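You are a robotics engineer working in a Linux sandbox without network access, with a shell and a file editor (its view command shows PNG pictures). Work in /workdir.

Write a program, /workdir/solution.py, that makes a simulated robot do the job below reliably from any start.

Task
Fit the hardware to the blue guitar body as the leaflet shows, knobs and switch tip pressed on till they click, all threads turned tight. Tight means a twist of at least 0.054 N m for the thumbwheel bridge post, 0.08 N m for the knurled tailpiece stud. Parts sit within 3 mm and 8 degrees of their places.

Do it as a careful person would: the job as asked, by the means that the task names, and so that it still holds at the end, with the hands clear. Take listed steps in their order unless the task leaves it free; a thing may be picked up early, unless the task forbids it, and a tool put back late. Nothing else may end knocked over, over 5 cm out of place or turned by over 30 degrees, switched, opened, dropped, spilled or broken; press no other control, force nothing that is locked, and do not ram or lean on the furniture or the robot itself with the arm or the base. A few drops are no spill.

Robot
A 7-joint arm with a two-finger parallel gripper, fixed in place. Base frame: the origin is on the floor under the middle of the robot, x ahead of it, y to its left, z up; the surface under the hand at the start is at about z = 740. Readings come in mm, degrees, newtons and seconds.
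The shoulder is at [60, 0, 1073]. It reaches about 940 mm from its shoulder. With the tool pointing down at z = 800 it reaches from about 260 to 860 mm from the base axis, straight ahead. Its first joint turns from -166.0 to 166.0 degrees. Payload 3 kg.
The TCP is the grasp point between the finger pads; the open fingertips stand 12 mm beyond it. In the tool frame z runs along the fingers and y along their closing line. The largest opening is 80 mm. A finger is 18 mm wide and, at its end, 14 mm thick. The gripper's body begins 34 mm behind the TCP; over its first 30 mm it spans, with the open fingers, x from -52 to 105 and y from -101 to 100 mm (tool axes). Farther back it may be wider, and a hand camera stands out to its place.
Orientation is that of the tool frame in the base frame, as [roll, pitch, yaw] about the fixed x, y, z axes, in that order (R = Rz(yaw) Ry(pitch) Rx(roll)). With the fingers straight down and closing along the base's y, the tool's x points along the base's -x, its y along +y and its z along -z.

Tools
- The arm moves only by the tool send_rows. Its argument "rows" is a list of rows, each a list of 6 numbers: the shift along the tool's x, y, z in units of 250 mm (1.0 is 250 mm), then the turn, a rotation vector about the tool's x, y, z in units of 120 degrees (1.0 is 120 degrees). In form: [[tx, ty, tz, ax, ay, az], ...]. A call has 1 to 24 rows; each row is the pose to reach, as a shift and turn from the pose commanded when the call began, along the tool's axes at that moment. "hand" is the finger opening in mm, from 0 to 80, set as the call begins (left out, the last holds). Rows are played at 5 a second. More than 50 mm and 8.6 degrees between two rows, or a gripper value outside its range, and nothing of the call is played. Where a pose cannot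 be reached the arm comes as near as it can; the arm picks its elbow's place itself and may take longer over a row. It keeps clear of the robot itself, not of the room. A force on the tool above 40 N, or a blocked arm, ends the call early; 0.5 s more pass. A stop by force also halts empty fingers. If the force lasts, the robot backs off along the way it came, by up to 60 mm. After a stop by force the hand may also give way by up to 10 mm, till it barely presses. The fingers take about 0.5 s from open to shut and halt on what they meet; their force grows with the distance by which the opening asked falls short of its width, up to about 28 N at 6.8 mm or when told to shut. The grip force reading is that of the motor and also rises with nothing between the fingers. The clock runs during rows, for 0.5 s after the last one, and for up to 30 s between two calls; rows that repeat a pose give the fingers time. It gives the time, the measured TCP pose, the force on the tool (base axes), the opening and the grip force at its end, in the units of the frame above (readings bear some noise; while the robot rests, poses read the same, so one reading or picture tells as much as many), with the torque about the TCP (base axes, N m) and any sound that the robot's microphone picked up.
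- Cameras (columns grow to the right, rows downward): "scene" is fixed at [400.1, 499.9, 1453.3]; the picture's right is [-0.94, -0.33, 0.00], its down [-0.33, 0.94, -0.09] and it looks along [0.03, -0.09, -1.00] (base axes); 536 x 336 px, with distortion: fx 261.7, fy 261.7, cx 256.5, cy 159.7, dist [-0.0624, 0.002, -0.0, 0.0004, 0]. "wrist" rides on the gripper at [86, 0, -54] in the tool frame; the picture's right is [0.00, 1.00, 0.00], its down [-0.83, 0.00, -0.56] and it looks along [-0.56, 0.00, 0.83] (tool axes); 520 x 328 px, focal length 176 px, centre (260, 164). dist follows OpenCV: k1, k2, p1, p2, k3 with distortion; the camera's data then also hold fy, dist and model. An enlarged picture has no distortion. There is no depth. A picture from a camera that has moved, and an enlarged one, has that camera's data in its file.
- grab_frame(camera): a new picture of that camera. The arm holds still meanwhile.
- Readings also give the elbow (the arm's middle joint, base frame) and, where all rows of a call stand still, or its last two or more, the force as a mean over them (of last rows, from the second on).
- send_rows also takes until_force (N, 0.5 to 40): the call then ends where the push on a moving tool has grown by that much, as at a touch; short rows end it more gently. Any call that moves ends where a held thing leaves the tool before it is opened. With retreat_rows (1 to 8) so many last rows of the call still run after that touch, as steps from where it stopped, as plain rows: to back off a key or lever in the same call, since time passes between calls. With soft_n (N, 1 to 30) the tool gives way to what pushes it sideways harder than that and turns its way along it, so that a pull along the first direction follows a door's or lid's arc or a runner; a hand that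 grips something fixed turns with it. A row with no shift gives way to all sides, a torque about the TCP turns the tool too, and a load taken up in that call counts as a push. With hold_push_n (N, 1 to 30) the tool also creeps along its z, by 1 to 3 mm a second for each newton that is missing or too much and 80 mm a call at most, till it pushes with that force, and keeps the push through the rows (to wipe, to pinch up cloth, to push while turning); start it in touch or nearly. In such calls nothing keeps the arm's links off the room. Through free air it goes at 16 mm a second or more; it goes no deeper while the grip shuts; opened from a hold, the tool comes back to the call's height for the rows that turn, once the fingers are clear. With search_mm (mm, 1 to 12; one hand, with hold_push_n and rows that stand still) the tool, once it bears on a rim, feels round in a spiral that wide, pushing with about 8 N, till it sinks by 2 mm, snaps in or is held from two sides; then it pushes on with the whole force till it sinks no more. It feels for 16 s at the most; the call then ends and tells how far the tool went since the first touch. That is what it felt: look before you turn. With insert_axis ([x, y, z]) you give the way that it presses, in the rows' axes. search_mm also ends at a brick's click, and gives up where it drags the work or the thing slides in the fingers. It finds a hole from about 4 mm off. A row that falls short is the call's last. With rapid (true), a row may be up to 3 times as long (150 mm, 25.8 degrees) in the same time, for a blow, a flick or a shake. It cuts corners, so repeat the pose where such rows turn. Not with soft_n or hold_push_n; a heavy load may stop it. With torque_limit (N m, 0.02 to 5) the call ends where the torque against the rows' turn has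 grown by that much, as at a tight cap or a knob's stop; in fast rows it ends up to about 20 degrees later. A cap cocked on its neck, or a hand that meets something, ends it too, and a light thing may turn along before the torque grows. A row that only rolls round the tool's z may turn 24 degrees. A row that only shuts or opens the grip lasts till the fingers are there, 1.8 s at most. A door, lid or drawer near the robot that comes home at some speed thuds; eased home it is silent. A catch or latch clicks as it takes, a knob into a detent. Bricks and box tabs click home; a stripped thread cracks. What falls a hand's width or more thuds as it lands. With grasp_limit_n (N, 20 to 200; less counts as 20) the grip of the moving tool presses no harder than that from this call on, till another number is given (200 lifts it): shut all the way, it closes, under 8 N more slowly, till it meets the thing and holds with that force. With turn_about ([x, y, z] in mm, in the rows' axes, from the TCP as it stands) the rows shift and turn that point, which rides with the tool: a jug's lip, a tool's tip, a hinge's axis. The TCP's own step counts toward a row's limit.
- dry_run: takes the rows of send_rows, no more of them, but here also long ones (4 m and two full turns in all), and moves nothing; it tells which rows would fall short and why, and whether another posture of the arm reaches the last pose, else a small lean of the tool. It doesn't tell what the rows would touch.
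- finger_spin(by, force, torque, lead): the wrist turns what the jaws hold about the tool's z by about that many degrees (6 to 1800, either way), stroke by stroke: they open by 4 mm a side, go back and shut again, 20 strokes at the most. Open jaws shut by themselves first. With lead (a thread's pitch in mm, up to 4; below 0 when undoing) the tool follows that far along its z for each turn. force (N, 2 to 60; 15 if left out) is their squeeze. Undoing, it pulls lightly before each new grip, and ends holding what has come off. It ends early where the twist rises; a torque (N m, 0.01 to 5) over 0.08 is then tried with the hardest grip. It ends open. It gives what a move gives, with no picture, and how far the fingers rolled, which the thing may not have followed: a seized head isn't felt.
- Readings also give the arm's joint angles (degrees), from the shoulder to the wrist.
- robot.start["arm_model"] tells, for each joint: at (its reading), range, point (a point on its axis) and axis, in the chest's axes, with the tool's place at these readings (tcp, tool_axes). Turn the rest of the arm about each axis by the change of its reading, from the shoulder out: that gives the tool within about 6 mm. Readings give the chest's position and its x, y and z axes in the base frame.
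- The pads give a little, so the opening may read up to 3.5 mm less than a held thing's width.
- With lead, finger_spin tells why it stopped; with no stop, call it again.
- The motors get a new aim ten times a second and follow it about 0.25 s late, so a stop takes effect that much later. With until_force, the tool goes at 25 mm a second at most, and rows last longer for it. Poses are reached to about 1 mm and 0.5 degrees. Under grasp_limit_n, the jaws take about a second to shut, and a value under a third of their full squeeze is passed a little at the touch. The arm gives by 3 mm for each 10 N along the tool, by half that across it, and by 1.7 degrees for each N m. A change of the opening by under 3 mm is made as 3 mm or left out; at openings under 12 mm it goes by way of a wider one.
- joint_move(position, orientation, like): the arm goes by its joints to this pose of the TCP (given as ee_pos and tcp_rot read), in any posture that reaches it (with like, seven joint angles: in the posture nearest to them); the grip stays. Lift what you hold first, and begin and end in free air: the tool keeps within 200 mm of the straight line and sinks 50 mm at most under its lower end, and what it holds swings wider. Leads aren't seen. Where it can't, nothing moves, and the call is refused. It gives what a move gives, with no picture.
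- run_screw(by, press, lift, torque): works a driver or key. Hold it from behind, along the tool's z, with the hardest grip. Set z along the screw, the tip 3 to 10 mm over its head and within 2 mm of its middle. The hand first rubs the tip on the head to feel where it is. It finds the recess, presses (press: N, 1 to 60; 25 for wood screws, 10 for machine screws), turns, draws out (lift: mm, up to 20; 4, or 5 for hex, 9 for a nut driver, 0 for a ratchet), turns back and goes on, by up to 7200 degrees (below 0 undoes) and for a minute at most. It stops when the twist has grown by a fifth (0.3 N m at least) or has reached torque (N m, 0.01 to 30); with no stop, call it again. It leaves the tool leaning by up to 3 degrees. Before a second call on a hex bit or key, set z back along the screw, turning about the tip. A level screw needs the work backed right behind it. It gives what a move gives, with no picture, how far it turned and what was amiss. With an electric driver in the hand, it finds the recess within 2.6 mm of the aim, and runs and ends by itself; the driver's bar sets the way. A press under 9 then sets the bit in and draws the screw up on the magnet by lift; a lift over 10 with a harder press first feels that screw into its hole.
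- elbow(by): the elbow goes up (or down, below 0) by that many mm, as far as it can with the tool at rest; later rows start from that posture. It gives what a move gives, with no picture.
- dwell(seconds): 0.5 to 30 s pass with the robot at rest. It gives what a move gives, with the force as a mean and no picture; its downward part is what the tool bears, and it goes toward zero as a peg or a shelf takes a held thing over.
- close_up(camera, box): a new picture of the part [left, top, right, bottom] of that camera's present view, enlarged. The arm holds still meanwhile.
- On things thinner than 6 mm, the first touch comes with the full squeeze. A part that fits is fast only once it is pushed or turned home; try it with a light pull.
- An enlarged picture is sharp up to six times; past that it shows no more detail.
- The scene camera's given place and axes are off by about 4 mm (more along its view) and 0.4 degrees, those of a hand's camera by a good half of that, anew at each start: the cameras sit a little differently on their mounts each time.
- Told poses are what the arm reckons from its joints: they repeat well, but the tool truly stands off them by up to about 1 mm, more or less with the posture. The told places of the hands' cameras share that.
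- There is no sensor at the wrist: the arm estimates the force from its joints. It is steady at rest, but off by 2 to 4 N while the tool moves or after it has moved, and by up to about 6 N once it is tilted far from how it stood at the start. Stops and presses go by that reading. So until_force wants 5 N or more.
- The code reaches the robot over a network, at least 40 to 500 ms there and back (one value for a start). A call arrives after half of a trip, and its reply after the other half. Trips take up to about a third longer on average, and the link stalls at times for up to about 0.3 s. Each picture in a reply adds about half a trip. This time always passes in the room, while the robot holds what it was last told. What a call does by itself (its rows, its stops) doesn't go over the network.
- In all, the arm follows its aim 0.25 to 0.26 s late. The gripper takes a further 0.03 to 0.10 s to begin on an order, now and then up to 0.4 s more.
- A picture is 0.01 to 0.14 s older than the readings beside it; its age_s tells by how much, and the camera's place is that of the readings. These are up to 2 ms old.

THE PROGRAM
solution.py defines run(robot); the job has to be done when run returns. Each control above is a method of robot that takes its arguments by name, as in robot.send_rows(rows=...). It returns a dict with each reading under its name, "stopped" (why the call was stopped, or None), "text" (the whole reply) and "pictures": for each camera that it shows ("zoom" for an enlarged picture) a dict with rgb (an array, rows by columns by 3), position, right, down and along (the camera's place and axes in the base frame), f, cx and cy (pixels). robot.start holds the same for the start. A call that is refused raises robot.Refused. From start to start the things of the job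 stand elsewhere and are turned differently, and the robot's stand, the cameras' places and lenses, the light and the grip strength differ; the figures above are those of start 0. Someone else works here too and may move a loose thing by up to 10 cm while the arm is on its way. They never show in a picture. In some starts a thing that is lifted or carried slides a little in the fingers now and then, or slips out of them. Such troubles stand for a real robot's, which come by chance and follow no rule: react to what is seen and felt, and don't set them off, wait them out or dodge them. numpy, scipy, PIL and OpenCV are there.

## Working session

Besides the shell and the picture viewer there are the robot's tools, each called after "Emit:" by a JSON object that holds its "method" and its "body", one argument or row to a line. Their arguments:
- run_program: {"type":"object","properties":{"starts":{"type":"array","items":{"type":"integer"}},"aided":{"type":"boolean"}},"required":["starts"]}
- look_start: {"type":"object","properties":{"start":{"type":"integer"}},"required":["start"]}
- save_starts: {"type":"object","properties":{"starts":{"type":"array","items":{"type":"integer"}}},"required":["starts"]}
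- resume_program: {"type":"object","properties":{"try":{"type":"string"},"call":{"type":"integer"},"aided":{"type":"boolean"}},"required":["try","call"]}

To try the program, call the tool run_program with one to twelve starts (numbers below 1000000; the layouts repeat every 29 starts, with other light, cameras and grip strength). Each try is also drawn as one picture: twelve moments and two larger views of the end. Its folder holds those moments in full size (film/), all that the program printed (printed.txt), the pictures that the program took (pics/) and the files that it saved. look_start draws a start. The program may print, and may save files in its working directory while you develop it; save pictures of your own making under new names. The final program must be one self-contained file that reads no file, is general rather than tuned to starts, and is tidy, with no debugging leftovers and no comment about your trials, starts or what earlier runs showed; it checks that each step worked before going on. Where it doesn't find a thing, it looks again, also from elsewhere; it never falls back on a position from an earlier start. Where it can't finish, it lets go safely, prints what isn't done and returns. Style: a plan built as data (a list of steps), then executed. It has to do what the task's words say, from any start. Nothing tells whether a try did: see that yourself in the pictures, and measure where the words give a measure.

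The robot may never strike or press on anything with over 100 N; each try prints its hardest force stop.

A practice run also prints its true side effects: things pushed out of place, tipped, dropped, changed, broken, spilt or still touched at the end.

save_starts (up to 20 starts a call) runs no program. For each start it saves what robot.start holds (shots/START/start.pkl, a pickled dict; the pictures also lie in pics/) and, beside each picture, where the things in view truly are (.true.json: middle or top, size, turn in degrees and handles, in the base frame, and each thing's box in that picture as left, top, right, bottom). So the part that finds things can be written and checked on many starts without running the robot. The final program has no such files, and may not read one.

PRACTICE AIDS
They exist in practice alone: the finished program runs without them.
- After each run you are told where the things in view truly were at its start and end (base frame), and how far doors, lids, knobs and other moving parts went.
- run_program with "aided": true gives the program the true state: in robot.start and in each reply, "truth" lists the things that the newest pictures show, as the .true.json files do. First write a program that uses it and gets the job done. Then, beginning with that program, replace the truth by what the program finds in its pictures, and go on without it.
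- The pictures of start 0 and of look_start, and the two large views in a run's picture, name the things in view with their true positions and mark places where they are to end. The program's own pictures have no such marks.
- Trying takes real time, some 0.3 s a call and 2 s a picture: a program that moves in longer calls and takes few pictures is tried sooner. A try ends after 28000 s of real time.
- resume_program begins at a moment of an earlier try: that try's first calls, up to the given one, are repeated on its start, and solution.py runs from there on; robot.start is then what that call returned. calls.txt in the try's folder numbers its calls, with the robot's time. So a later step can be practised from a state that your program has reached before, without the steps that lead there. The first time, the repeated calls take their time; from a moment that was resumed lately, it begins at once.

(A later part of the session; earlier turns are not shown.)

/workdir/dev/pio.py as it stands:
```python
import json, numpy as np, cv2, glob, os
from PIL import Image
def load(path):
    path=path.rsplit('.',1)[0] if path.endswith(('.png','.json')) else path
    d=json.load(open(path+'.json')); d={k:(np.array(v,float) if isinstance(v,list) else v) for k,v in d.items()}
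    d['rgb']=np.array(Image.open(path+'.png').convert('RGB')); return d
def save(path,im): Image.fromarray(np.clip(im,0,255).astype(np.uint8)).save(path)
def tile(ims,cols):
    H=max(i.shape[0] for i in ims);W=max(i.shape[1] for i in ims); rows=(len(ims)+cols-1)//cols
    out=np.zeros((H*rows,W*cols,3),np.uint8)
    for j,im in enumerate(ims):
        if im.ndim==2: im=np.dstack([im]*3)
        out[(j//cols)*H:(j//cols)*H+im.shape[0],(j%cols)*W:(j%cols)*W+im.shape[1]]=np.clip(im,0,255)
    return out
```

```bash
cd /workdir && cat src/90_plan.py src/60_eyes.py; cat dev/sub.py dev/build.sh dev/sum.sh
```

```text
# ---------------------------------------------------------------------------
# The plan, in the leaflet's order.
# ---------------------------------------------------------------------------

STUD_THREAD = Thread(pitch=1.25, tight=0.08, running=STUD_HOLDS[0], running_height=18.5, knurl=14.8, knurl_height=15.5)
POST_THREAD = Thread(pitch=0.8, tight=0.054, running=POST_HOLDS[0], running_height=23.3, knurl=16.7, knurl_height=13.8)

PLAN = [
    Step("black humbucker", BRIDGE_CAVITY, "lay", meets=0, home=-18),
    Step("cream humbucker", NECK_CAVITY, "lay", meets=0, home=-18),
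    Step("ring", BRIDGE_CAVITY, "lay", meets=9.5, home=0, around="black humbucker"),
    Step("ring", NECK_CAVITY, "lay", meets=9.5, home=0, around="cream humbucker"),
    *[Step("stud", seat, "screw", meets=0, home=-8.7, thread=STUD_THREAD) for seat in STUD_BUSHINGS],
    *[Step("post", seat, "screw", meets=0, home=-7, thread=POST_THREAD) for seat in POST_BUSHINGS],
    Step("bridge", (-48.5, 0), "lay", meets=17, home=5),
    Step("tailpiece", (-95.5, 0), "hook", meets=15, home=1.6),
    *[Step("gold knob", seat, "press", meets=12, home=1.7) for seat in VOLUME_SHAFTS],
    *[Step("black knob", seat, "press", meets=12, home=1.7) for seat in TONE_SHAFTS],
    Step("washer", SWITCH, "lay", meets=18, home=0),
    Step("tip", SWITCH, "press", meets=18, home=9.5),
]
EASILY_SHIFTED = "ring", "bridge", "tailpiece"
ATTEMPTS = 7
MISHAPS = Trouble, ArithmeticError, LookupError, ValueError, cv2.error


def recover(fitter, trouble, attempt):
    """Frees the hand after a mishap and, if mishaps go on, looks at everything afresh."""
    for effort in range(4):
        print(f"Trouble: {trouble}.")
        if isinstance(trouble, Dropped):
            fitter.lose(trouble.part)
        try:
            fitter.come_clear(on_the_spot=effort > 1)
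            return fitter.eyes.start_afresh() if attempt in (2, 4) else fitter.eyes.measure_guitar()
        except MISHAPS as further:
            trouble = further


def achieve(fitter, step):
    """Carries out a step, trying again after mishaps, and tells whether it is done."""
    for attempt in range(ATTEMPTS):
        fitter.whim = 0.7 * attempt
        try:
            fitter.carry_out(step)
            return True
        except MISHAPS as trouble:
            recover(fitter, trouble, attempt)
    return False


def recheck(fitter, step):
    """Fits a part again if later work has shifted it."""
    with contextlib.suppress(*MISHAPS):
        fitter.check_again(step)
    return step in fitter.done or achieve(fitter, step)


def run(robot):
    fitter = Fitter(robot)
    try:
        fitter.eyes.get_bearings()
        if all(achieve(fitter, step) for step in PLAN):
            all(recheck(fitter, step) for step in PLAN if step.part in EASILY_SHIFTED)
    except MISHAPS as trouble:
        print(f"Trouble: {trouble}.")
    with contextlib.suppress(*MISHAPS):
        if fitter.arm.held:
            fitter.come_clear(on_the_spot=True)
        fitter.rise(80)
    undone = [step.part for step in PLAN if step not in fitter.done]
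    print(f"Not done: {', '.join(undone)}." if undone else "All the hardware is fitted.")


# ---------------------------------------------------------------------------
# Looking: at the bench, for the parts, at one part, and at a seat on the guitar.
# ---------------------------------------------------------------------------

UNDER_THE_TOP = Shape([(slab(rectangle(600, 400), -GUITAR_HEIGHT, -0.3), None)], spacing=200)


class Eyes:
    def __init__(self, arm, bench):
        self.arm, self.bench = arm, bench

    def get_bearings(self):
        """Finds the guitar and what stands round it, learns how the hand camera sits, and finds the parts."""
        self.find_bench()
        self.look_over()
        self.calibrate()
        self.survey()

    def find_bench(self):
        arm, start = self.arm, self.arm.tool
        above = Relief([], start[2, 3] - 80)
        for about in (None, 0, 35, -35, 70, -70):
            if about is None:
                pictures = [arm.robot.start["pictures"]["scene"]]
            else:
                tool = turn(Z, about) @ pose(start[:3, 3]) @ upright(heading(start[:3, 3]), 25)
                joints = arm.posture(tool, above)
                if joints is None:
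                    continue
                arm.swing_to(tool, joints)
                pictures = [arm.robot.grab_frame(camera=camera)["pictures"][camera] for camera in ("scene", "wrist")]
            for view in map(View.of, pictures):
                with contextlib.suppress(Trouble):
                    self.bench.mat = find_mat(view)
                    self.bench.find_guitar([view], Palette(view))
                    return
        raise Trouble("the guitar is nowhere to be seen")

    def look_over(self):
        """Takes the big things from pictures of the whole bench."""
        arm, bench = self.arm, self.bench
        frame = pose((*bench.guitar[:2, 3], TABLE), bench.mat.place[:3, :3])
        unseen = [] if bench.others else [Thing(LEAFLET, frame @ shift(y=200))]
        above = Relief([*bench.things()[1:], surroundings(bench.mat), *unseen], TABLE + 80)
        for eye in ((0, 0, 450), (0, -60, 540), (90, 30, 500)):
            with contextlib.suppress(Trouble):
                views = [arm.look_from(apply(frame, eye), apply(frame, box((20, 140, 0), 560, 260, 0)), above)]
                views += [arm.picture(apply(frame, box((x, 70, 0), 290, 200, 0))) for x in (-270, 270)]
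                return bench.find_furniture(views)
        raise Trouble("the things on the bench could not be made out")

    def calibrate(self):
        """Corrects the hand camera's place by how it sees the fingers, and the guitar from several sides."""
        arm, bench, relief = self.arm, self.bench, self.bench.airspace()
        sights = []
        for opening in (0, 30):
            arm.grip(opening)
            view = arm.picture(apply(arm.tool, box((0, 0, -3), 10, opening / 2 + 20, 17)))
            view.camera, view.screens, shape = arm.mount @ arm.correction, [], fingers(arm.width)
            if not sights:
                place = search(shape, [np.eye(4)], [EdgeMap(view, np.zeros(3), 0.5)], lattice((7, 7, 9), 0.4))
                view.camera = inverse(fit(shape, place, [view], give=(9, 9, 9, 0.01, 0.01, 0.01))) @ view.camera
                arm.correction = inverse(arm.mount) @ view.camera
            sights.append((view, Thing(shape, np.eye(4))))
        arm.grip(80)
        views = self.measure_guitar()
        for yaw in (0, 120, 240):
            tool = bench.guitar @ shift(-70, -30, 70) @ upright(yaw)
            joints = arm.posture(tool, relief, 12)
            if joints is not None:
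                arm.travel(tool, joints, relief)
                views.append(arm.picture(apply(bench.guitar, box((-70, -30, 0), 60, 70, 0))))
        top = Thing(GUITAR_TOP, bench.guitar)
        arm.correction = arm.correction @ fit_camera(sights + [(view, top) for view in views], top)
        bench.guitar, bench.top = top.place, top.place[2, 3]
        note("camera", arm.correction[:3, 3].round(2), rotation_vector(arm.correction).round(2), bench.guitar[:3, 3].round(1), [tuple(np.round(edge_support(t.shape, t.place, [v]))) for v, t in sights + [(view, top) for view in views]])

    def measure_guitar(self):
        """Measures where the guitar lies, and gives the views that show it."""
        bench, relief = self.bench, self.bench.airspace()
        views = [self.arm.look_from(apply(bench.guitar, (x, -20, 190)), apply(bench.guitar, box((x / 2 - 10, -20, 0), 130, 100, 0)),
                                    relief) for x in (-90, 60)]
        marks, screens = self.marks()
        place = search(marks, [bench.guitar @ turn(Z, yaw) for yaw in range(-3, 4)],
                       [EdgeMap(view, bench.guitar[:3, 3], 1.5) for view in views], lattice((12, 12, 0), 1.0))
        bench.move_guitar(fit(marks, place, views, (3, *REACHES), (9, 9, 9, 0.01, 0.01, 3), screens))
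        note("measured", bench.guitar[:3, 3].round(1), np.round(edge_support(marks, bench.guitar, views, screens)))
        return views

    def marks(self, guide=None, without=None):
        """What is fast on the guitar, with a guiding part, as one shape; and the things that may hide some of it."""
        bench = self.bench
        fast = [part for part in bench.fitted if (KINDS[part.name].round or part.name == guide) and part is not without]
        solids, markings = [(solid.points, None) for solid in GUITAR_TOP.solids], list(GUITAR_TOP.markings)
        for part in (part.moved(inverse(bench.guitar)) for part in fast):
            solids += [(apply(part.place, solid.points), None) for solid in part.shape.solids]
            markings += [(apply(part.place, outline), normal, None) for outline, normal, _ in part.shape.markings]
        others = [part for part in bench.fitted + bench.loose if part not in fast]
        return Shape(solids, markings), [*others, Thing(UNDER_THE_TOP, bench.guitar @ shift(z=-4))]

    def scan(self, spots, height=300):
        """Looks down on each spot (in the mat's frame) for the parts that are missing."""
        bench, relief, views = self.bench, self.bench.airspace(), []
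        for k, (x, y) in enumerate(spots):
            eye, area = (x + (25 if k % 2 else -25), y - 20, height), box((x, y, 15), 0.53 * height, height / 3, 0)
            with contextlib.suppress(Unreachable):
                views.append(self.arm.look_from(apply(bench.mat.place, eye), apply(bench.mat.place, area), relief))
        for board in bench.others[1:]:
            if sum(view.inside(view.project(board.centre)[0], -100) for view in views) > 2:
                board.place = fit(board.shape, board.place, views, (6, 4, 3, 2, 1.5, 1), (9, 9, 3, 0.01, 0.01, 3), bench.loose)
                board.place[2, 3] = TABLE
        self.follow_up(bench.find_parts(views))

    def follow_up(self, doubts):
        """Goes to see whether parts that may lie somewhere are really there."""
        visited = []
        for part in doubts:
            if len(visited) < 5 and self.bench.lacks(part) and not any(
                    part.name == other.name and part.overlaps(other) for other in visited):
                visited.append(part)
                with contextlib.suppress(Unreachable):
                    if self.inspect(part) and self.bench.lacks(part):
                        self.bench.loose.append(part)

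    def columns(self, xs, count=5):
        """Spots in lines from the mat's front edge to its back and on from there to the front."""
        front = self.bench.mat.shape.corners[:, 1].min() + 25
        return [(x, front + 100 * k) for n, x in enumerate(xs) for k in range(count)[::1 if n % 2 else -1]]

    def survey(self):
        """Finds the loose parts afresh, round the boards."""
        bench = self.bench
        before, bench.loose = bench.loose, []
        self.scan(self.columns([apply(inverse(bench.mat.place), board.centre)[0] for board in bench.others[1:]]))
        self.follow_up(before)
        if any(bench.missing(kind) > 0 for kind in KINDS.values()):
            self.sweep()

    def sweep(self):
        """Looks all over the mat for the parts that are missing."""
        half = self.bench.mat.shape.corners[:, 0].max()
        self.scan(self.columns(np.linspace(-half + 130, half - 130, 4), 6))

    def start_afresh(self):
        self.arm.grip(80)
        self.look_over()
        self.measure_guitar()
        self.survey()

    def seek(self, kind, near=None):
        """Looks for a lost part: where it was last, then all over the mat."""
        bench = self.bench
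        count = bench.missing(kind)
        self.arm.grip(80)
        if near is not None:
            x, y, _ = apply(inverse(bench.mat.place), near)
            self.scan([(x, y + offset) for offset in (-75, 0, 75)], 280)
        if bench.missing(kind) >= count:
            self.sweep()

    def two_views(self, part, turned, spread, margin=12):
        """Close pictures of a part from its two sides, with the hand turned by about an angle from how it stands."""
        arm, centre, relief = self.arm, part.centre, self.bench.airspace()
        yaw = heading(arm.tool[:3, 1]) + 90 + turned + heading(centre) - heading(arm.tool[:3, 3])
        around = self.bench.relief([part])
        marks = centre + (apply(part.place, part.shape.at[::len(part.shape.at) // 12]) - centre) * (1, 1, 0)
        marks[:, 2] = np.maximum(marks[:, 2], around.under(marks))
        options = []
        for change, pitch in itertools.product(range(-180, 180, 15), (0, 20, 40)):
            eyes = centre + apply(turn(Z, yaw + change), [(35 - 1.2 * pitch, side, 135) for side in (spread, -spread)])
            tools = [arm.with_eye(eye, upright(yaw + change, pitch)) for eye in eyes]
            hidden = 1 - np.mean([around.in_sight(marks, eye) for eye in eyes])
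            lengthwise = 0 if KINDS[part.name].round else abs(tools[0][:3, 1] @ part.place[:3, 1])
            options.append((abs(change) / 90 + pitch / 10 + 5 * hidden + 2 * lengthwise, tools))
        for _, tools in sorted(options, key=lambda option: option[0]):
            joints = arm.posture(tools[0], relief, 12)
            other = None if joints is None else arm.kinematics.solve(tools[1], joints)
            if other is not None and arm.clear(relief, other, 12):
                points = np.vstack([box(corner, margin, margin, 8) for corner in part.corners[::3]])
                arm.travel(tools[0], joints, relief)
                first = arm.picture(points)
                arm.slide(tools[1], 40)
                return [first, arm.picture(points)]
        raise Unreachable(f"the camera cannot get near the {part.name}")

    def inspect(self, part):
        """Measures how a loose part lies, and tells whether it is there at all."""
        kind, views = KINDS[part.name], []
        reach = max(8, 0.25 * kind.shape.radius)
        for turned, spread in ((0, 70), (90, 55)):
            views += self.two_views(part, turned, spread)
            sighting = self.bench.locate(kind, views, part.centre, (reach, reach, 10), [part])
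            note("inspect", part.name, sighting and (sighting.part.centre.round(1), round(tilt_of(sighting.part.place)), np.round([sighting.area, sighting.edges, sighting.merit], 2)))
            if sighting is None or sighting.merit < 0.2:
                return False
            if sighting.merit > 0.85:
                break
        part.place = sighting.part.place
        return sighting.sure

    def glance(self, part):
        """Takes a last look at a part that the fingers are over, and tells whether it is still there."""
        view = self.arm.picture(np.vstack([box(corner, 5, 5, 3) for corner in part.corners[::3]]))
        screens = self.bench.screens(part.centre, part.shape.radius, [part])
        give = (2, 2, 0.1, 0.2, 0.2, 0.01 if KINDS[part.name].round else 1)
        place = fit(part.shape, part.place, [view], REACHES[1:], give, screens)
        borne, whole = edge_support(part.shape, place, [view], screens)
        note("glance", (place - part.place)[:3, 3].round(1), round(borne), round(whole))
        if borne > 0.3 * whole and whole > 0.3 * KINDS[part.name].length:
            part.place = place
        return borne > 0.2 * whole or whole < 0.3 * KINDS[part.name].length

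    def check_grip(self):
        """Measures how the held part sits between the fingers."""
        arm, held = self.arm, self.arm.held
        view = arm.picture(np.vstack([box(corner, 5, 5, 5) for corner in arm.load.corners[::3]]))
        view.camera, view.screens = arm.mount @ arm.correction, [Thing(fingers(round(arm.width, 1)), np.eye(4))]
        give, edges = (1.0, 0.2, 0.4, 0.3, 3, 0.3), [EdgeMap(view, held.centre, 0.6)]
        turned = [nudge(held.place, np.array([0, 0, 0, 0, angle, 0]), 8 * Z) for angle in range(-24, 25, 3)]
        fall = np.arange(-3, 10, 0.4)[:, None] * unit(arm.tool[2, :3] * (-1, 0, -1))
        options = []
        for start, favour in ((held.place, 1.15), (search(held.shape, turned, edges, fall), 1.0)):
            place = fit(held.shape, start, [view], REACHES[1:], give)
            borne, whole = edge_support(held.shape, place, [view])
            options.append((favour * borne - 0.2 * whole, borne / max(whole, 1), place))
        _, share, place = max(options, key=lambda option: option[0])
        note("grip", (apply(place, held.shape.centre) - held.centre).round(1), rotation_vector(place @ inverse(held.place)).round(1), [round(o[1], 2) for o in options])
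        if share > 0.25:
            held.place = place
        return share > 0.25

    def register(self, views, spot, guide=None, without=None):
        """Sets the guitar's place by how its marks show round a spot of its top, if enough of them are in view."""
        bench = self.bench
        marks, screens = self.marks(guide, without)
        start = shift(z=bench.top - bench.guitar[2, 3]) @ bench.guitar
        for _ in range(2):
            place = fit(marks, start, views, give=(3, 3, 0.25, 0.01, 0.01, 0.3), screens=screens)
            borne, whole = edge_support(marks, place, views, screens)
            note("register", (apply(inverse(bench.guitar) @ place, spot) - spot).round(2), round(borne), round(whole))
            if whole < 40:
                return None
            if borne > 0.25 * whole:
                return bench.move_guitar(place)
            start = search(marks, [start], [EdgeMap(view, apply(start, spot), 1.0) for view in views], lattice((12, 12, 0), 0.7))
        raise Trouble("the guitar is not where it was")

    def confirm(self, part, turned):
        """Measures a part that should be on its seat, and tells whether it shows there."""
        bench = self.bench
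        seat = inverse(bench.guitar) @ part.place
        views = self.two_views(part, turned, 60, 45)
        with contextlib.suppress(Trouble):
            self.register(views, seat[:3, 3], without=part)
        part.place = bench.guitar @ seat
        screens = [*bench.screens(part.centre, part.shape.radius, [part]), Thing(UNDER_THE_TOP, bench.guitar)]
        start = search(part.shape, [part.place], [EdgeMap(view, part.centre, 0.6) for view in views], lattice((2, 2, 6), 0.5))
        options = []
        for place in (part.place, start):
            place = fit(part.shape, place, views, REACHES[1:], (3, 3, 3, 2, 2, 0.01 if KINDS[part.name].round else 3), screens)
            options.append((*edge_support(part.shape, place, views, screens), place))
        borne, whole, part.place = max(options, key=lambda option: option[0] - 0.3 * option[1])
        note("confirm", part.name, ((inverse(bench.guitar) @ part.place)[:3, 3] - seat[:3, 3]).round(1), rotation_vector(inverse(bench.guitar @ seat) @ part.place).round(1), round(borne), round(whole))
        return borne > 0.3 * whole
def sub(f,a,b,n=1):
    f='/workdir/src/'+[x for x in __import__('os').listdir('/workdir/src') if x.startswith(str(f))][0]
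    s=open(f).read(); assert s.count(a)>=1,(f,a); open(f,'w').write(s.replace(a,b) if n==0 else s.replace(a,b,n))
cd /workdir; cat src/*.py dev/devrun.py $1 > solution.py; python -c "import solution" && python -m pyflakes solution.py 2>/dev/null; wc -l solution.py
#!/bin/sh
# sum.sh RUN : one line per start with steps reached and troubles
for d in $(ls -d /workdir/runs/$1_start* | sort -V); do
 echo "== ${d##*/} $(grep -E 'END' $d/notes.txt) stops40: $(grep -c 'passed its limit' $d/mycalls.txt)"
 awk '/STEP/{s=$5} /PRINT|CRASH/{n=$1" "$2; $1=$2=$3=$4=""; printf "  %s s%s%s\n", n, s, $0}' $d/notes.txt | sed 's/  */ /g; s/Trouble: //' | cut -c1-130 | head -${2:-12}
done
```

```bash
cd /workdir && cp -r src /tmp/src017 && cat dev/t_plan.py dev/lib.py | head -120; cat dev/devrun.py
```

```text
# t_plan.py RUN:call:name ... : offline planning + routing from the state at the last picture before a call
exec(open('/workdir/dev/lib.py').read()); import resource; cv2.setNumThreads(1)
def state_at(D,call):
    return [p for p in D['pics'] if p[0]<=call+6 and p[3]][-1][3]
def rt(arm,target,joints,relief):
    t=time.time()
    try: first,carried,swung=arm.route(target,joints,relief)
    except Trouble as e: print('     route FAIL',e); return
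    print('     route z%.0f->%.0f top %.0f carried %d swung %d %.1fs'%(arm.tool[2,3],target[2,3],max(s.tool[2,3] for s in [first,*swung]),len(carried),len(swung),time.time()-t))
def put(arm,tool,joints):
    arm.reading={**arm.reading,'ee_pos':tool[:3,3].tolist(),'tcp_rot':Rotation.from_matrix(tool[:3,:3]).as_euler('xyz',degrees=True).tolist(),'joint angles':list(joints)}
def chain(arm,b,p,step,whim=0):
    seats=np.array([b.guitar@shift(*step.seat,step.meets-3.5 if step.thread else step.home)@turn(Z,y) for y in KINDS[p.name].yaws])
    for k in range(5):
        t=time.time(); g=Planner(arm,b,[p],whim).grasp(p,seats); t=time.time()-t
        if g is None: print('   T%.0f NONE %.1fs'%(tilt_of(p.place),t)); return
        print('   T%.0f at %s c%.1f w%.0f pitch%.0f side%.0f q%s %.1fs'%(tilt_of(p.place),p.centre.round(),g.cost,g.width,np.degrees(np.arcsin(g.tool[2,0])),np.degrees(np.arcsin(g.tool[2,1])),g.joints.round().astype(int).tolist(),t))
        arm.held=None; rt(arm,pose(45*g.away)@g.tool,g.joints,b.airspace()); up=shift(z=30)@g.tool; q=arm.kinematics.solve(up,g.joints); put(arm,up,g.joints if q is None else q); arm.held=g.held; b.remove(p)
        st=g.parking or Planner(arm,b).seating(g.held,g.width,seats); tool=shift(z=25 if g.parking else 45)@st.place@inverse(g.held.place)
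        print('     -> %s T%.0f pitch%.0f z%.0f q%s'%('park' if g.parking else 'seat',tilt_of(st.place),np.degrees(np.arcsin(tool[2,0])),st.place[2,3],st.joints.round().astype(int).tolist())); rt(arm,tool,st.joints,b.airspace())
        put(arm,tool,arm.kinematics.solve(tool,st.joints)); arm.held=None
        if g.parking is None: return
        T=round(tilt_of(st.place)); T2={('stud',120):90,('post',62):49}.get((p.name,T),0 if T==22 else T); c=apply(st.place,p.shape.centre); low=apply(st.place,p.shape.corners)[:,2].min()
        P=pose(c)@turn(Z,heading(st.place[:3,2]))@turn(Y,T2)@pose(-p.shape.centre) if KINDS[p.name].round else st.place; p.place=shift(z=low-apply(P,p.shape.corners)[:,2].min())@P; b.loose.append(p)
if __name__=='__main__':
  for a in sys.argv[1:]:
    run,call,k=a.split(':'); call=int(call); D=tryof(run); b=benchof(state_at(D,call)); arm=armat(run,call,D); step=PLAN[int(k)]
    p=max([p for p in b.loose if p.name==step.part],key=lambda p:tilt_of(p.place)); print(a,p.name); chain(arm,b,p,step)
  print('rss',resource.getrusage(0).ru_maxrss//1024)
import sys, glob, pickle, time
def note(*a): pass
sys.path.insert(0,'/workdir/dev')
from pio import *
for _f in sorted(glob.glob('/workdir/src/*.py')):
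    exec(compile(open(_f).read(),_f,'exec'))
def draw(view, items, zoom=1, color=(255,0,0)):
    im=cv2.resize(view.rgb,None,fx=zoom,fy=zoom,interpolation=cv2.INTER_CUBIC) if zoom!=1 else view.rgb.copy()
    for shape,place in items:
        c,px,n,s=view.outline(shape,place)
        for p in px:
            q=np.round((p+.5)*zoom-.5).astype(int); cv2.circle(im,tuple(int(v) for v in q),1 if zoom>1 else 0,color,-1)
    return im
def ortho(view, frame, xr, yr, res):
    xs=np.arange(xr[0],xr[1],1/res); ys=np.arange(yr[1],yr[0],-1/res)
    G=np.dstack([*np.meshgrid(xs,ys),np.zeros((len(ys),len(xs)))])
    px,_=view.project(apply(frame,G))
    return cv2.remap(view.rgb,px.astype(np.float32),None,cv2.INTER_CUBIC), view.inside(px)
def loadlog(d):
    D=pickle.load(open(glob.glob(f'/workdir/runs/{d}*/log.pkl')[0],'rb'))
    for t,q,r in D['pics']: q['rgb']=cv2.imdecode(q.pop('jpg'),1)
    return D
RUN={s:('013' if s in(0,6) else '014')+'_start%d/'%s for s in (0,1,2,3,5,6,8,9,10,13,15,16,18,19)}
def loadrun(s):
    D=pickle.load(open(f'/workdir/runs/{RUN[s]}log.pkl','rb')); D['views']=[]
    for t,q,r in D['pics']:
        q['rgb']=cv2.imdecode(q.pop('jpg'),1); T=pose(r['ee_pos'],Rotation.from_euler('xyz',r['tcp_rot'],degrees=True).as_matrix())
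        D['views'].append((t,View.of(q,D['corr'],[Thing(fingers(round(max(r['width'],0),1)),T),Thing(PALM,T)])))
    b=[t for t in D['things'] if t['name']=='BODY'][0]; D['B']=pose([*b['centre'][:2],784])@turn(Z,b['yaw'])@shift(0,3)
    D['get']=lambda *k:[v for t,v in D['views'] if isinstance(t,str) and t in k]
    P=[(t[1],v) for t,v in D['views'] if not isinstance(t,str)]; D['parts']=[(P[i][0],[P[i][1],P[i+1][1]]) for i in range(0,len(P),2)]
    return D
KN={'hbC':'cream humbucker','hbB':'black humbucker','ring':'ring','tail':'tailpiece','bridge':'bridge','wash':'washer','kG':'gold knob','kB':'black knob','stud':'stud','post':'post','tip':'tip'}
def loadbench(s,D):
    F=pickle.load(open('/workdir/dev/furn.pkl','rb'))[s]; b=Bench(); b.palette=Palette(D['get']('over')[0]); b.mat=Thing(mat(*F[1]),F[0]); b.guitar=F[2]
    b.others=[Thing(LEAFLET if k<0 else BOARDS[k],P,n) for P,n,k in F[3]]
    return b
def truths(D):
    return [t for t,_ in D['parts']]
def cmp(part,T):
    c=[(np.linalg.norm(part.centre-t['centre']),t) for t in T if KN[t['name']]==part.name]
    if not c: return 999,None
    return min(c,key=lambda x:x[0])
def tryof(d):
    D=pickle.load(open(f'/workdir/runs/{d}/log.pkl','rb')); return D
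def benchof(S):
    b=Bench(); b.mat=Thing(mat(*S['mat'][1]),S['mat'][0]); b.guitar=S['guitar']; b.others=[Thing(LEAFLET if k<0 else BOARDS[k],P,n) for n,P,k in S['others']]
    b.loose=[Thing(KINDS[n].shape,P,n) for n,P in S['loose']]; b.fitted=[Thing(KINDS[n].shape,P,n) for n,P in S['fitted']]; return b
def viewof(D,k):
    "k counts from 1 as in the notes"
    n,q,r,S=D['pics'][k-1]; q=dict(q); q['rgb']=cv2.imdecode(q.pop('jpg'),1)[...,::-1].copy(); T=pose(r['ee_pos'],Rotation.from_euler('xyz',r['tcp_rot'],degrees=True).as_matrix())
    sc=[Thing(fingers(round(max(r['width'],0),1)),T),Thing(PALM,T)]
    if S and S['held']: sc.append(Thing(KINDS[S['held'][0]].shape,T@S['held'][1],S['held'][0]))
    v=View.of(q,S['corr'] if S else np.eye(4),sc); v.tool=T; v.state=S; return v
def paletteof(D):
    return Palette(viewof(D,1))
class FakeRobot:
    def __init__(s,start): s.start=start
def armat(run,call=None,D=None):
    "an Arm standing as after that call of the run"
    import re
    st=pickle.load(open('/workdir/shots/0/start.pkl','rb')); D=D or tryof(run); st={**D['start'],'pictures':st['pictures']}; arm=Arm(FakeRobot(st))
    if call:
        l=open(f'/workdir/runs/{run}/mycalls.txt').read().split('\n')[call-1]; m=re.search(r"\} (\[[^]]*\]) (\[[^]]*\]) F\S+ \S+ \S+ w(\S+) q(\[[^]]*\])",l)
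        arm.reading={**st,'ee_pos':eval(m[1]),'tcp_rot':eval(m[2]),'width':float(m[3]),'joint angles':eval(m[4]),'t':float(l.split()[1][1:])}
    return arm


# ---- dev only ----
import resource, pickle, time, traceback
_S={}
def _fmt(a):
    if isinstance(a,(tuple,list)): return '('+' '.join(map(_fmt,a))+')'
    if isinstance(a,np.ndarray): return '['+' '.join('%g'%v for v in a.ravel())+']'
    return '%g'%a if isinstance(a,(float,np.floating)) else str(a)
def note(*a):
    s=_S.get('spy')
    if s: s.f.write('#%d p%d t%.0f '%(s.n,len(s.pics),s.last['t'])+' '.join(map(_fmt,a))+'\n'); s.f.flush()
_print=print
def print(*a): note('PRINT',*a); _print(*a)
class Spy:
    def __init__(s,robot):
        s._r=robot; s.start=robot.start; s.Refused=robot.Refused; s.pics=[]; s.last=robot.start; s.n=0; s.f=open('notes.txt','w'); s.c=open('mycalls.txt','w'); s.states=[]; s.cpu=time.process_time()
    def __getattr__(s,k):
        f=getattr(s._r,k)
        def g(**a):
            cpu=time.process_time()-s.cpu
            try: r=f(**a)
            except s.Refused as e: note('REFUSED',k,str(e)[:60],[round(v) for v in s.last['joint angles']],np.round(a.get('like',[]))); raise
            s.n+=1; s.cpu=time.process_time()
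            if 'ee_pos' in r: s.last=r
            q=s.last; b={x:(len(y) if x=='rows' else y) for x,y in a.items() if x not in('position','orientation','like','box','camera')}
            s.c.write(f"#{s.n} t{q['t']:.1f} cpu{cpu:.1f} {k} {b} {q['ee_pos']} {q['tcp_rot']} F{q['contact_force']} w{q['width']} q{[round(v) for v in q['joint angles']]} {r.get('heard') or ''} {(r.get('stopped') or '')[:110]}\n"); s.c.flush()
            if r.get('heard'): note('heard',r['heard'])
            for p in r.get('pictures',{}).values():
                q=dict(p); q['jpg']=cv2.imencode('.jpg',q.pop('rgb')[...,::-1],[1,97])[1]
                s.pics.append((s.n,q,{k:s.last[k] for k in('ee_pos','tcp_rot','width','joint angles')},_state()))
            return r
        return g
def _state():
    F=_S.get('F')
    if not F or F.bench.mat is None: return None
    b=F.bench; th=lambda L:[(t.name,t.place.copy()) for t in L]
    return dict(mat=(b.mat.place,np.ptp(b.mat.shape.corners,axis=0)[:2]),guitar=b.guitar,others=[(t.name,t.place.copy(),BOARDS.index(t.shape) if t.name=='board' else -1) for t in b.others],loose=th(b.loose),fitted=th(b.fitted),held=F.arm.held and (F.arm.held.name,F.arm.held.place),corr=F.arm.correction,done=[PLAN.index(k) for k in F.done])
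_init,_carry,_run=Fitter.__init__,Fitter.carry_out,run
def _init2(self,robot): _init(self,robot); _S['F']=self
def _carry2(self,step):
    note('STEP',PLAN.index(step),step.part,'rss',resource.getrusage(0).ru_maxrss//1024); _S['spy'].states.append((_S['spy'].n,PLAN.index(step),_state()))
    try: _carry(self,step)
    except Exception as e: note('at' if isinstance(e,Trouble) else 'CRASH '+traceback.format_exc()[-600:],' < '.join(f'{f.name}' for f in traceback.extract_tb(e.__traceback__)[::-1][:5])); raise
Fitter.__init__,Fitter.carry_out=_init2,_carry2
def run(robot):
    s=_S['spy']=Spy(robot)
    try: _run(s)
    except Exception: note('CRASH',traceback.format_exc()); _print(traceback.format_exc()[-500:])
    finally:
        note('END cpu',round(time.process_time()),'rss',resource.getrusage(0).ru_maxrss//1024); pickle.dump(dict(pics=s.pics,states=s.states,start={a:b for a,b in s.start.items() if a!='pictures'}),open('log.pkl','wb'))
```

```bash
cd /workdir && cat src/40_bench.py; ls runs | tail -20; ls shots | tr '\n' ' '
```

```text
# ---------------------------------------------------------------------------
# The bench as a map of heights, to keep the arm clear of what stands there.
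# ---------------------------------------------------------------------------

class Relief:
    """The height of the highest thing over each square millimetre, kept in tenths of a millimetre."""

    ORIGIN, SIZE = np.array([-450, -1050]), np.array([1500, 2100])

    def __init__(self, things, floor):
        self.widened = {0: np.full(self.SIZE, 10 * floor, np.int16)}
        for thing in things:
            for solid in thing.shape.solids:
                self.add(solid, thing.place)

    def cells(self, points):
        return tuple(np.clip(points[..., k] - (self.ORIGIN[k] - 0.5), 0, self.SIZE[k] - 1).astype(int) for k in (0, 1))

    def add(self, solid, place):
        corners = apply(place, solid.points)
        x, y = (np.arange(cells.min(), cells.max() + 1) for cells in self.cells(corners))
        patch = self.widened[0][x[0]:x[-1] + 1, y[0]:y[-1] + 1]
        outline = cv2.convexHull(np.int32(np.round(corners[:, :2] - self.ORIGIN) - (x[0], y[0])))
        covered = cv2.fillConvexPoly(np.zeros(patch.shape[::-1], np.uint8), outline, 1).T
        x, y = np.ix_(x + self.ORIGIN[0], y + self.ORIGIN[1])
        top = corners[:, 2].max()
        for plane in solid.planes @ inverse(place):
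            if 0.15 < plane[2] < 0.99999:
                top = np.minimum(top, (-plane[3] - plane[0] * x - plane[1] * y) / plane[2])
        np.maximum(patch, np.round(10 * top), out=patch, where=covered > 0, casting="unsafe")

    def under(self, points, margin=0):
        """The greatest height within a margin round each point."""
        if margin not in self.widened:
            form = cv2.MORPH_ELLIPSE if margin < 6 else cv2.MORPH_RECT
            self.widened[margin] = cv2.dilate(self.widened[0], cv2.getStructuringElement(form, (2 * margin + 1,) * 2))
        return self.widened[margin][self.cells(points)] / 10

    def gap(self, points, margin=0):
        """How high the lowest of the points (last axis but one) is over the map."""
        return (points[..., 2] - self.under(points, margin)).min(-1)

    def in_sight(self, points, eye):
        steps = np.arange(4, 200, 3.0)[:, None] * unit(eye - points)[:, None]
        return self.gap(points[:, None] + steps) > 0


def surroundings(mat):
    """Room to keep out of, beside and behind the mat."""
    width, depth = np.ptp(mat.shape.corners, axis=0)[:2]
    blocks = [slab(rectangle(width + 1200, 600, y=depth / 2 + 320), 0, 900)]
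    for side, (distance, height) in itertools.product((-1, 1), ((60, 30), (140, 150))):
        blocks.append(slab(rectangle(600, depth + 100, x=side * (width / 2 + distance + 300)), 0, height))
    return Thing(Shape([(block, None) for block in blocks], spacing=200), mat.place)


# ---------------------------------------------------------------------------
# What is known of the things on the bench.
# ---------------------------------------------------------------------------

TABLE = 740.0
GUITAR_BODY, GUITAR_TOP, LEAFLET = guitar_body(), guitar_top(), leaflet()
BOARDS = bridge_board(), pickup_board()
FLAT, FLAT_PART = (20, 20, 0.01, 0.01, 0.01, 5), (8, 8, 5, 0.01, 0.01, 10)


def find_mat(view):
    """The green mat that the guitar lies on. Its y axis points away from the robot."""
    spots = view.on_level(np.indices(view.size).T, TABLE)[..., :2].astype(np.float32)
    green, blue = greenish(view.smooth), view.smooth[..., 2] > 1.3 * view.smooth[..., 0] + 5
    green = ndimage.binary_opening(green & (np.linalg.norm(spots, axis=2) < 1300), iterations=2)
    labels, count = ndimage.label(ndimage.binary_dilation(green | ndimage.binary_opening(blue, iterations=2), iterations=3))
    if not green.any():
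        raise Trouble("the mat is not in view")
    spots = spots[green & (labels == np.bincount(labels[green]).argmax())]
    centre, sides, yaw = cv2.minAreaRect(spots)
    axes = [turn(Z, yaw + 90 * (sides[1] > sides[0]) + change) for change in np.arange(-5, 5, 0.25)]
    axes = min(axes, key=lambda frame: np.ptp(spots @ frame[:2, 0]))
    axes = axes @ turn(Z, 180 * (axes[:2, 1] @ centre < 0))
    low, high = np.percentile(spots @ axes[:2, :2], (0.02, 99.98), axis=0)
    return Thing(mat(*(high - low - 12)), axes @ shift(*(low + high) / 2, TABLE))


def find_flat(shape, name, start, yaws, views, palette, known):
    """Finds a big thing that stands flat somewhere on the mat."""
    place, attitudes = start, [pose(axes=start[:3, :3]) @ turn(Z, yaw) for yaw in yaws]
    for reach, step in ((500, 7), (70, 4), (20, 3)):
        centre = apply(place, shape.centre)
        frame = box(centre * (1, 1, 0) + TABLE * Z, reach + 1.5 * shape.radius, reach + 1.5 * shape.radius, 0)
        maps = [ColourMap(view, palette, known, frame, 1 / step) for view in views]
        area, place = likeliest(by_colour(maps, shape), shape, attitudes, centre + lattice((reach, reach, 0), step))
    if area < 15000:
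        raise Trouble(f"the {name} is not in view")
    return Thing(shape, fit(shape, place, views, (8, 5, 3, 2), FLAT), name)


@dataclass(eq=False)
class Sighting:
    """A part as the pictures have it, and how well they bear it out."""

    part: Thing
    area: float
    edges: float
    merit: float

    @property
    def sure(self):
        return self.area > 0.12 and self.edges > 0.3 and self.merit > 0.4


class Bench:
    def __init__(self):
        self.palette = self.mat = self.guitar = None
        self.top = TABLE + GUITAR_HEIGHT
        self.others, self.loose, self.fitted = [], [], []

    def move_guitar(self, place):
        for part in self.fitted:
            part.place = place @ inverse(self.guitar) @ part.place
        self.guitar = place

    def remove(self, part):
        self.loose, self.fitted = ([other for other in parts if other is not part] for parts in (self.loose, self.fitted))

    def things(self, without=()):
        guitar = [Thing(shape, self.guitar, "guitar") for shape in (GUITAR_BODY, GUITAR_TOP) if self.guitar is not None]
        return [thing for thing in [self.mat, *guitar, *self.others, *self.fitted, *self.loose] if thing not in without]

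    def relief(self, without=(), floor=TABLE):
        return Relief([*self.things(without)[1:], surroundings(self.mat)], floor)

    def airspace(self):
        """The relief to travel over, which allows for parts that are not where they were."""
        return self.relief(floor=TABLE + 37)

    def find_guitar(self, views, palette):
        start = self.mat.place @ shift(z=GUITAR_HEIGHT)
        body = find_flat(GUITAR_BODY, "guitar", start, range(0, 360, 6), views, palette, [self.mat])
        self.move_guitar(body.place)

    def find_furniture(self, views):
        """Takes the mat, the guitar, the leaflet and the boards from pictures of the whole bench."""
        self.palette, self.mat, self.others = Palette(views[0]), find_mat(views[0]), []
        self.find_guitar(views, self.palette)
        for shape, name in ((LEAFLET, "leaflet"), (BOARDS[1], "board"), (BOARDS[1], "board")):
            self.others.append(find_flat(shape, name, self.mat.place, range(-21, 22, 3), views, self.palette, self.things()))
        self.others[1:] = max(([Thing(shape, board.place, board.name) for shape, board in zip(shapes, self.others[1:])]
                               for shapes in (BOARDS, BOARDS[::-1])),
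                              key=lambda boards: sum(edge_support(b.shape, b.place, views, slack=2)[0] for b in boards))

    def screens(self, centre, radius, without=()):
        """The things that may hide some of a part of this size."""
        return [thing for thing in self.things(without)[1:] if thing.corners[:, 2].max() > centre[2]
                and np.linalg.norm(thing.corners[:, :2] - centre[:2], axis=1).min() < radius + 45]

    def locate(self, kind, views, centre, reach, without=()):
        """The likeliest way in which a part of this kind lies near a point."""
        shape, scale = kind.shape, float(np.clip(25 / kind.shape.radius, 0.7, 1.5))
        views = [view for view in views if view.inside(view.project(centre)[0], 0)]
        if not views:
            return None
        known, frame = self.things(without), box(centre, *np.add(reach, shape.radius + 5))
        maps = [ColourMap(view, self.palette, known, frame, scale) for view in views]
        screens = self.screens(centre, shape.radius, without)
        ground, colours = Relief(known[1:], TABLE), by_colour(maps, shape)
        edge_maps = [EdgeMap(view, centre, 0.8) for view in views]

        def score(attitude, centres):
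            place = pose(centres.mean(0)) @ attitude @ pose(-shape.centre)
            edges = sum(edge_map.scores(shape, place, centres - centres.mean(0)) for edge_map in edge_maps)
            return colours(attitude, centres) / kind.area + 1.5 * edges / len(views) / kind.length

        def sighting(start, give, favour=0.0):
            place = fit(shape, start, views, give=give, screens=screens)
            area = colours(pose(axes=place[:3, :3]), apply(place, [shape.centre]))[0] / kind.area
            borne, whole = edge_support(shape, place, views, screens)
            astray = np.clip(abs(ground.gap(apply(place, shape.at))) - 2, 0, 6)
            merit = area + (2.0 * borne - 0.6 * whole) / len(views) / kind.length - 0.05 * astray + favour
            return Sighting(Thing(shape, place, kind.name), area, borne / max(whole, 1), merit)

        centres = centre + lattice(reach, 1.4 / scale)
        rough = [likeliest(colours, shape, group, centres) for group in kind.attitudes]
        if max(area for area, _ in rough) < 0.08 * kind.area:
            return None
        rough = [improve(score, shape, place, [Z], [0] if kind.round else [3, 2]) for _, place in rough]
        sightings = [sighting(place, FLAT_PART, 0.08) for _, place in rough if tilt_of(place) < 1]
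        for _, place in [rough[0], *sorted(rough[1:], key=lambda pair: -pair[0])[:3]]:
            place = improve(score, shape, place, (X, Y) if kind.round else (X, Z, Y), (13, 8, 4), 0 if kind.round else 15)[1]
            sightings.append(sighting(place, (8, 8, 5, 10, 10, 10), 0 if kind.round else -tilt_of(place) / 500))
        return max(sightings, key=lambda sighting: sighting.merit)

    def missing(self, kind):
        return kind.count - sum(part.name == kind.name for part in self.loose + self.fitted)

    def lacks(self, part):
        """Whether a part of this kind is missing, and no other one is known to be in this one's place."""
        return self.missing(KINDS[part.name]) > 0 and not any(part.overlaps(other) for other in self.loose + self.fitted)

    def find_parts(self, views):
        """Looks in the views for the parts whose places are not known, big ones first. Gives its doubtful finds."""
        width, depth = np.ptp(self.mat.shape.corners, axis=0)[:2]
        spots = apply(self.mat.place, lattice((width / 2, depth / 2, 0), 2.0))
        spots[:, 2] = Relief(self.things(self.loose + self.fitted)[1:], TABLE).under(spots)
        spots = spots[spots[:, 2] < TABLE + GUITAR_HEIGHT + 3]
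        frames = [spots[view.inside(view.project(spots)[0])] for view in views]
        doubts = []
        for batch, upright_only in itertools.product(BATCHES, (True, False)):
            kinds, sightings = [kind for kind in batch if self.missing(kind) > 0], []
            maps = [ColourMap(view, self.palette, self.things(), frame, 1.0 if batch[0].round else 0.5)
                    for view, frame in zip(views, frames) if kinds and len(frame) > 100]
            for kind in kinds:
                shape, centres = kind.shape, spots + kind.shape.centre[2] * Z
                if kind.round and not upright_only:
                    scores = mean_over_views(colours.blobs(shape.solids[0].material, shape.radius, centres) for colours in maps)
                else:
                    attitudes = kind.attitudes[0 if upright_only else -1]
                    scores = np.max([by_colour(maps, shape)(attitude, centres) for attitude in attitudes], 0)
                reach = max(8, 0.35 * shape.radius)
                seeds = [spot for spot in peaks(scores, centres, self.missing(kind) + (1 if upright_only else 4), 2 * reach)
                         if scores[spot] > (0.5 if upright_only else 0.25) * scores.max()]
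                sightings += [self.locate(kind, views, centres[spot], (reach, reach, 10)) for spot in seeds]
            for sighting in sorted(filter(None, sightings), key=lambda sighting: -sighting.merit):
                if sighting.sure and (sighting.merit > 0.9 or not upright_only) and self.lacks(sighting.part):
                    self.loose.append(sighting.part)
                    note("found", sighting.part.name, sighting.part.centre.round(), round(tilt_of(sighting.part.place)), round(sighting.merit, 2))
                elif sighting.merit > 0.1:
                    doubts.append(sighting)
        return [sighting.part for sighting in sorted(doubts, key=lambda sighting: -sighting.merit)]
016_start0
016_start1
016_start10
016_start13
016_start15
016_start16
016_start18
016_start2
016_start3
016_start5
016_start6
016_start8
017_start1
017_start13
017_start15
017_start16
017_start18
017_start19
017_start2
017_start9
0 1 10 11 12 13 14 15 16 17 18 19 2 3 4 5 6 7 8 9 
```

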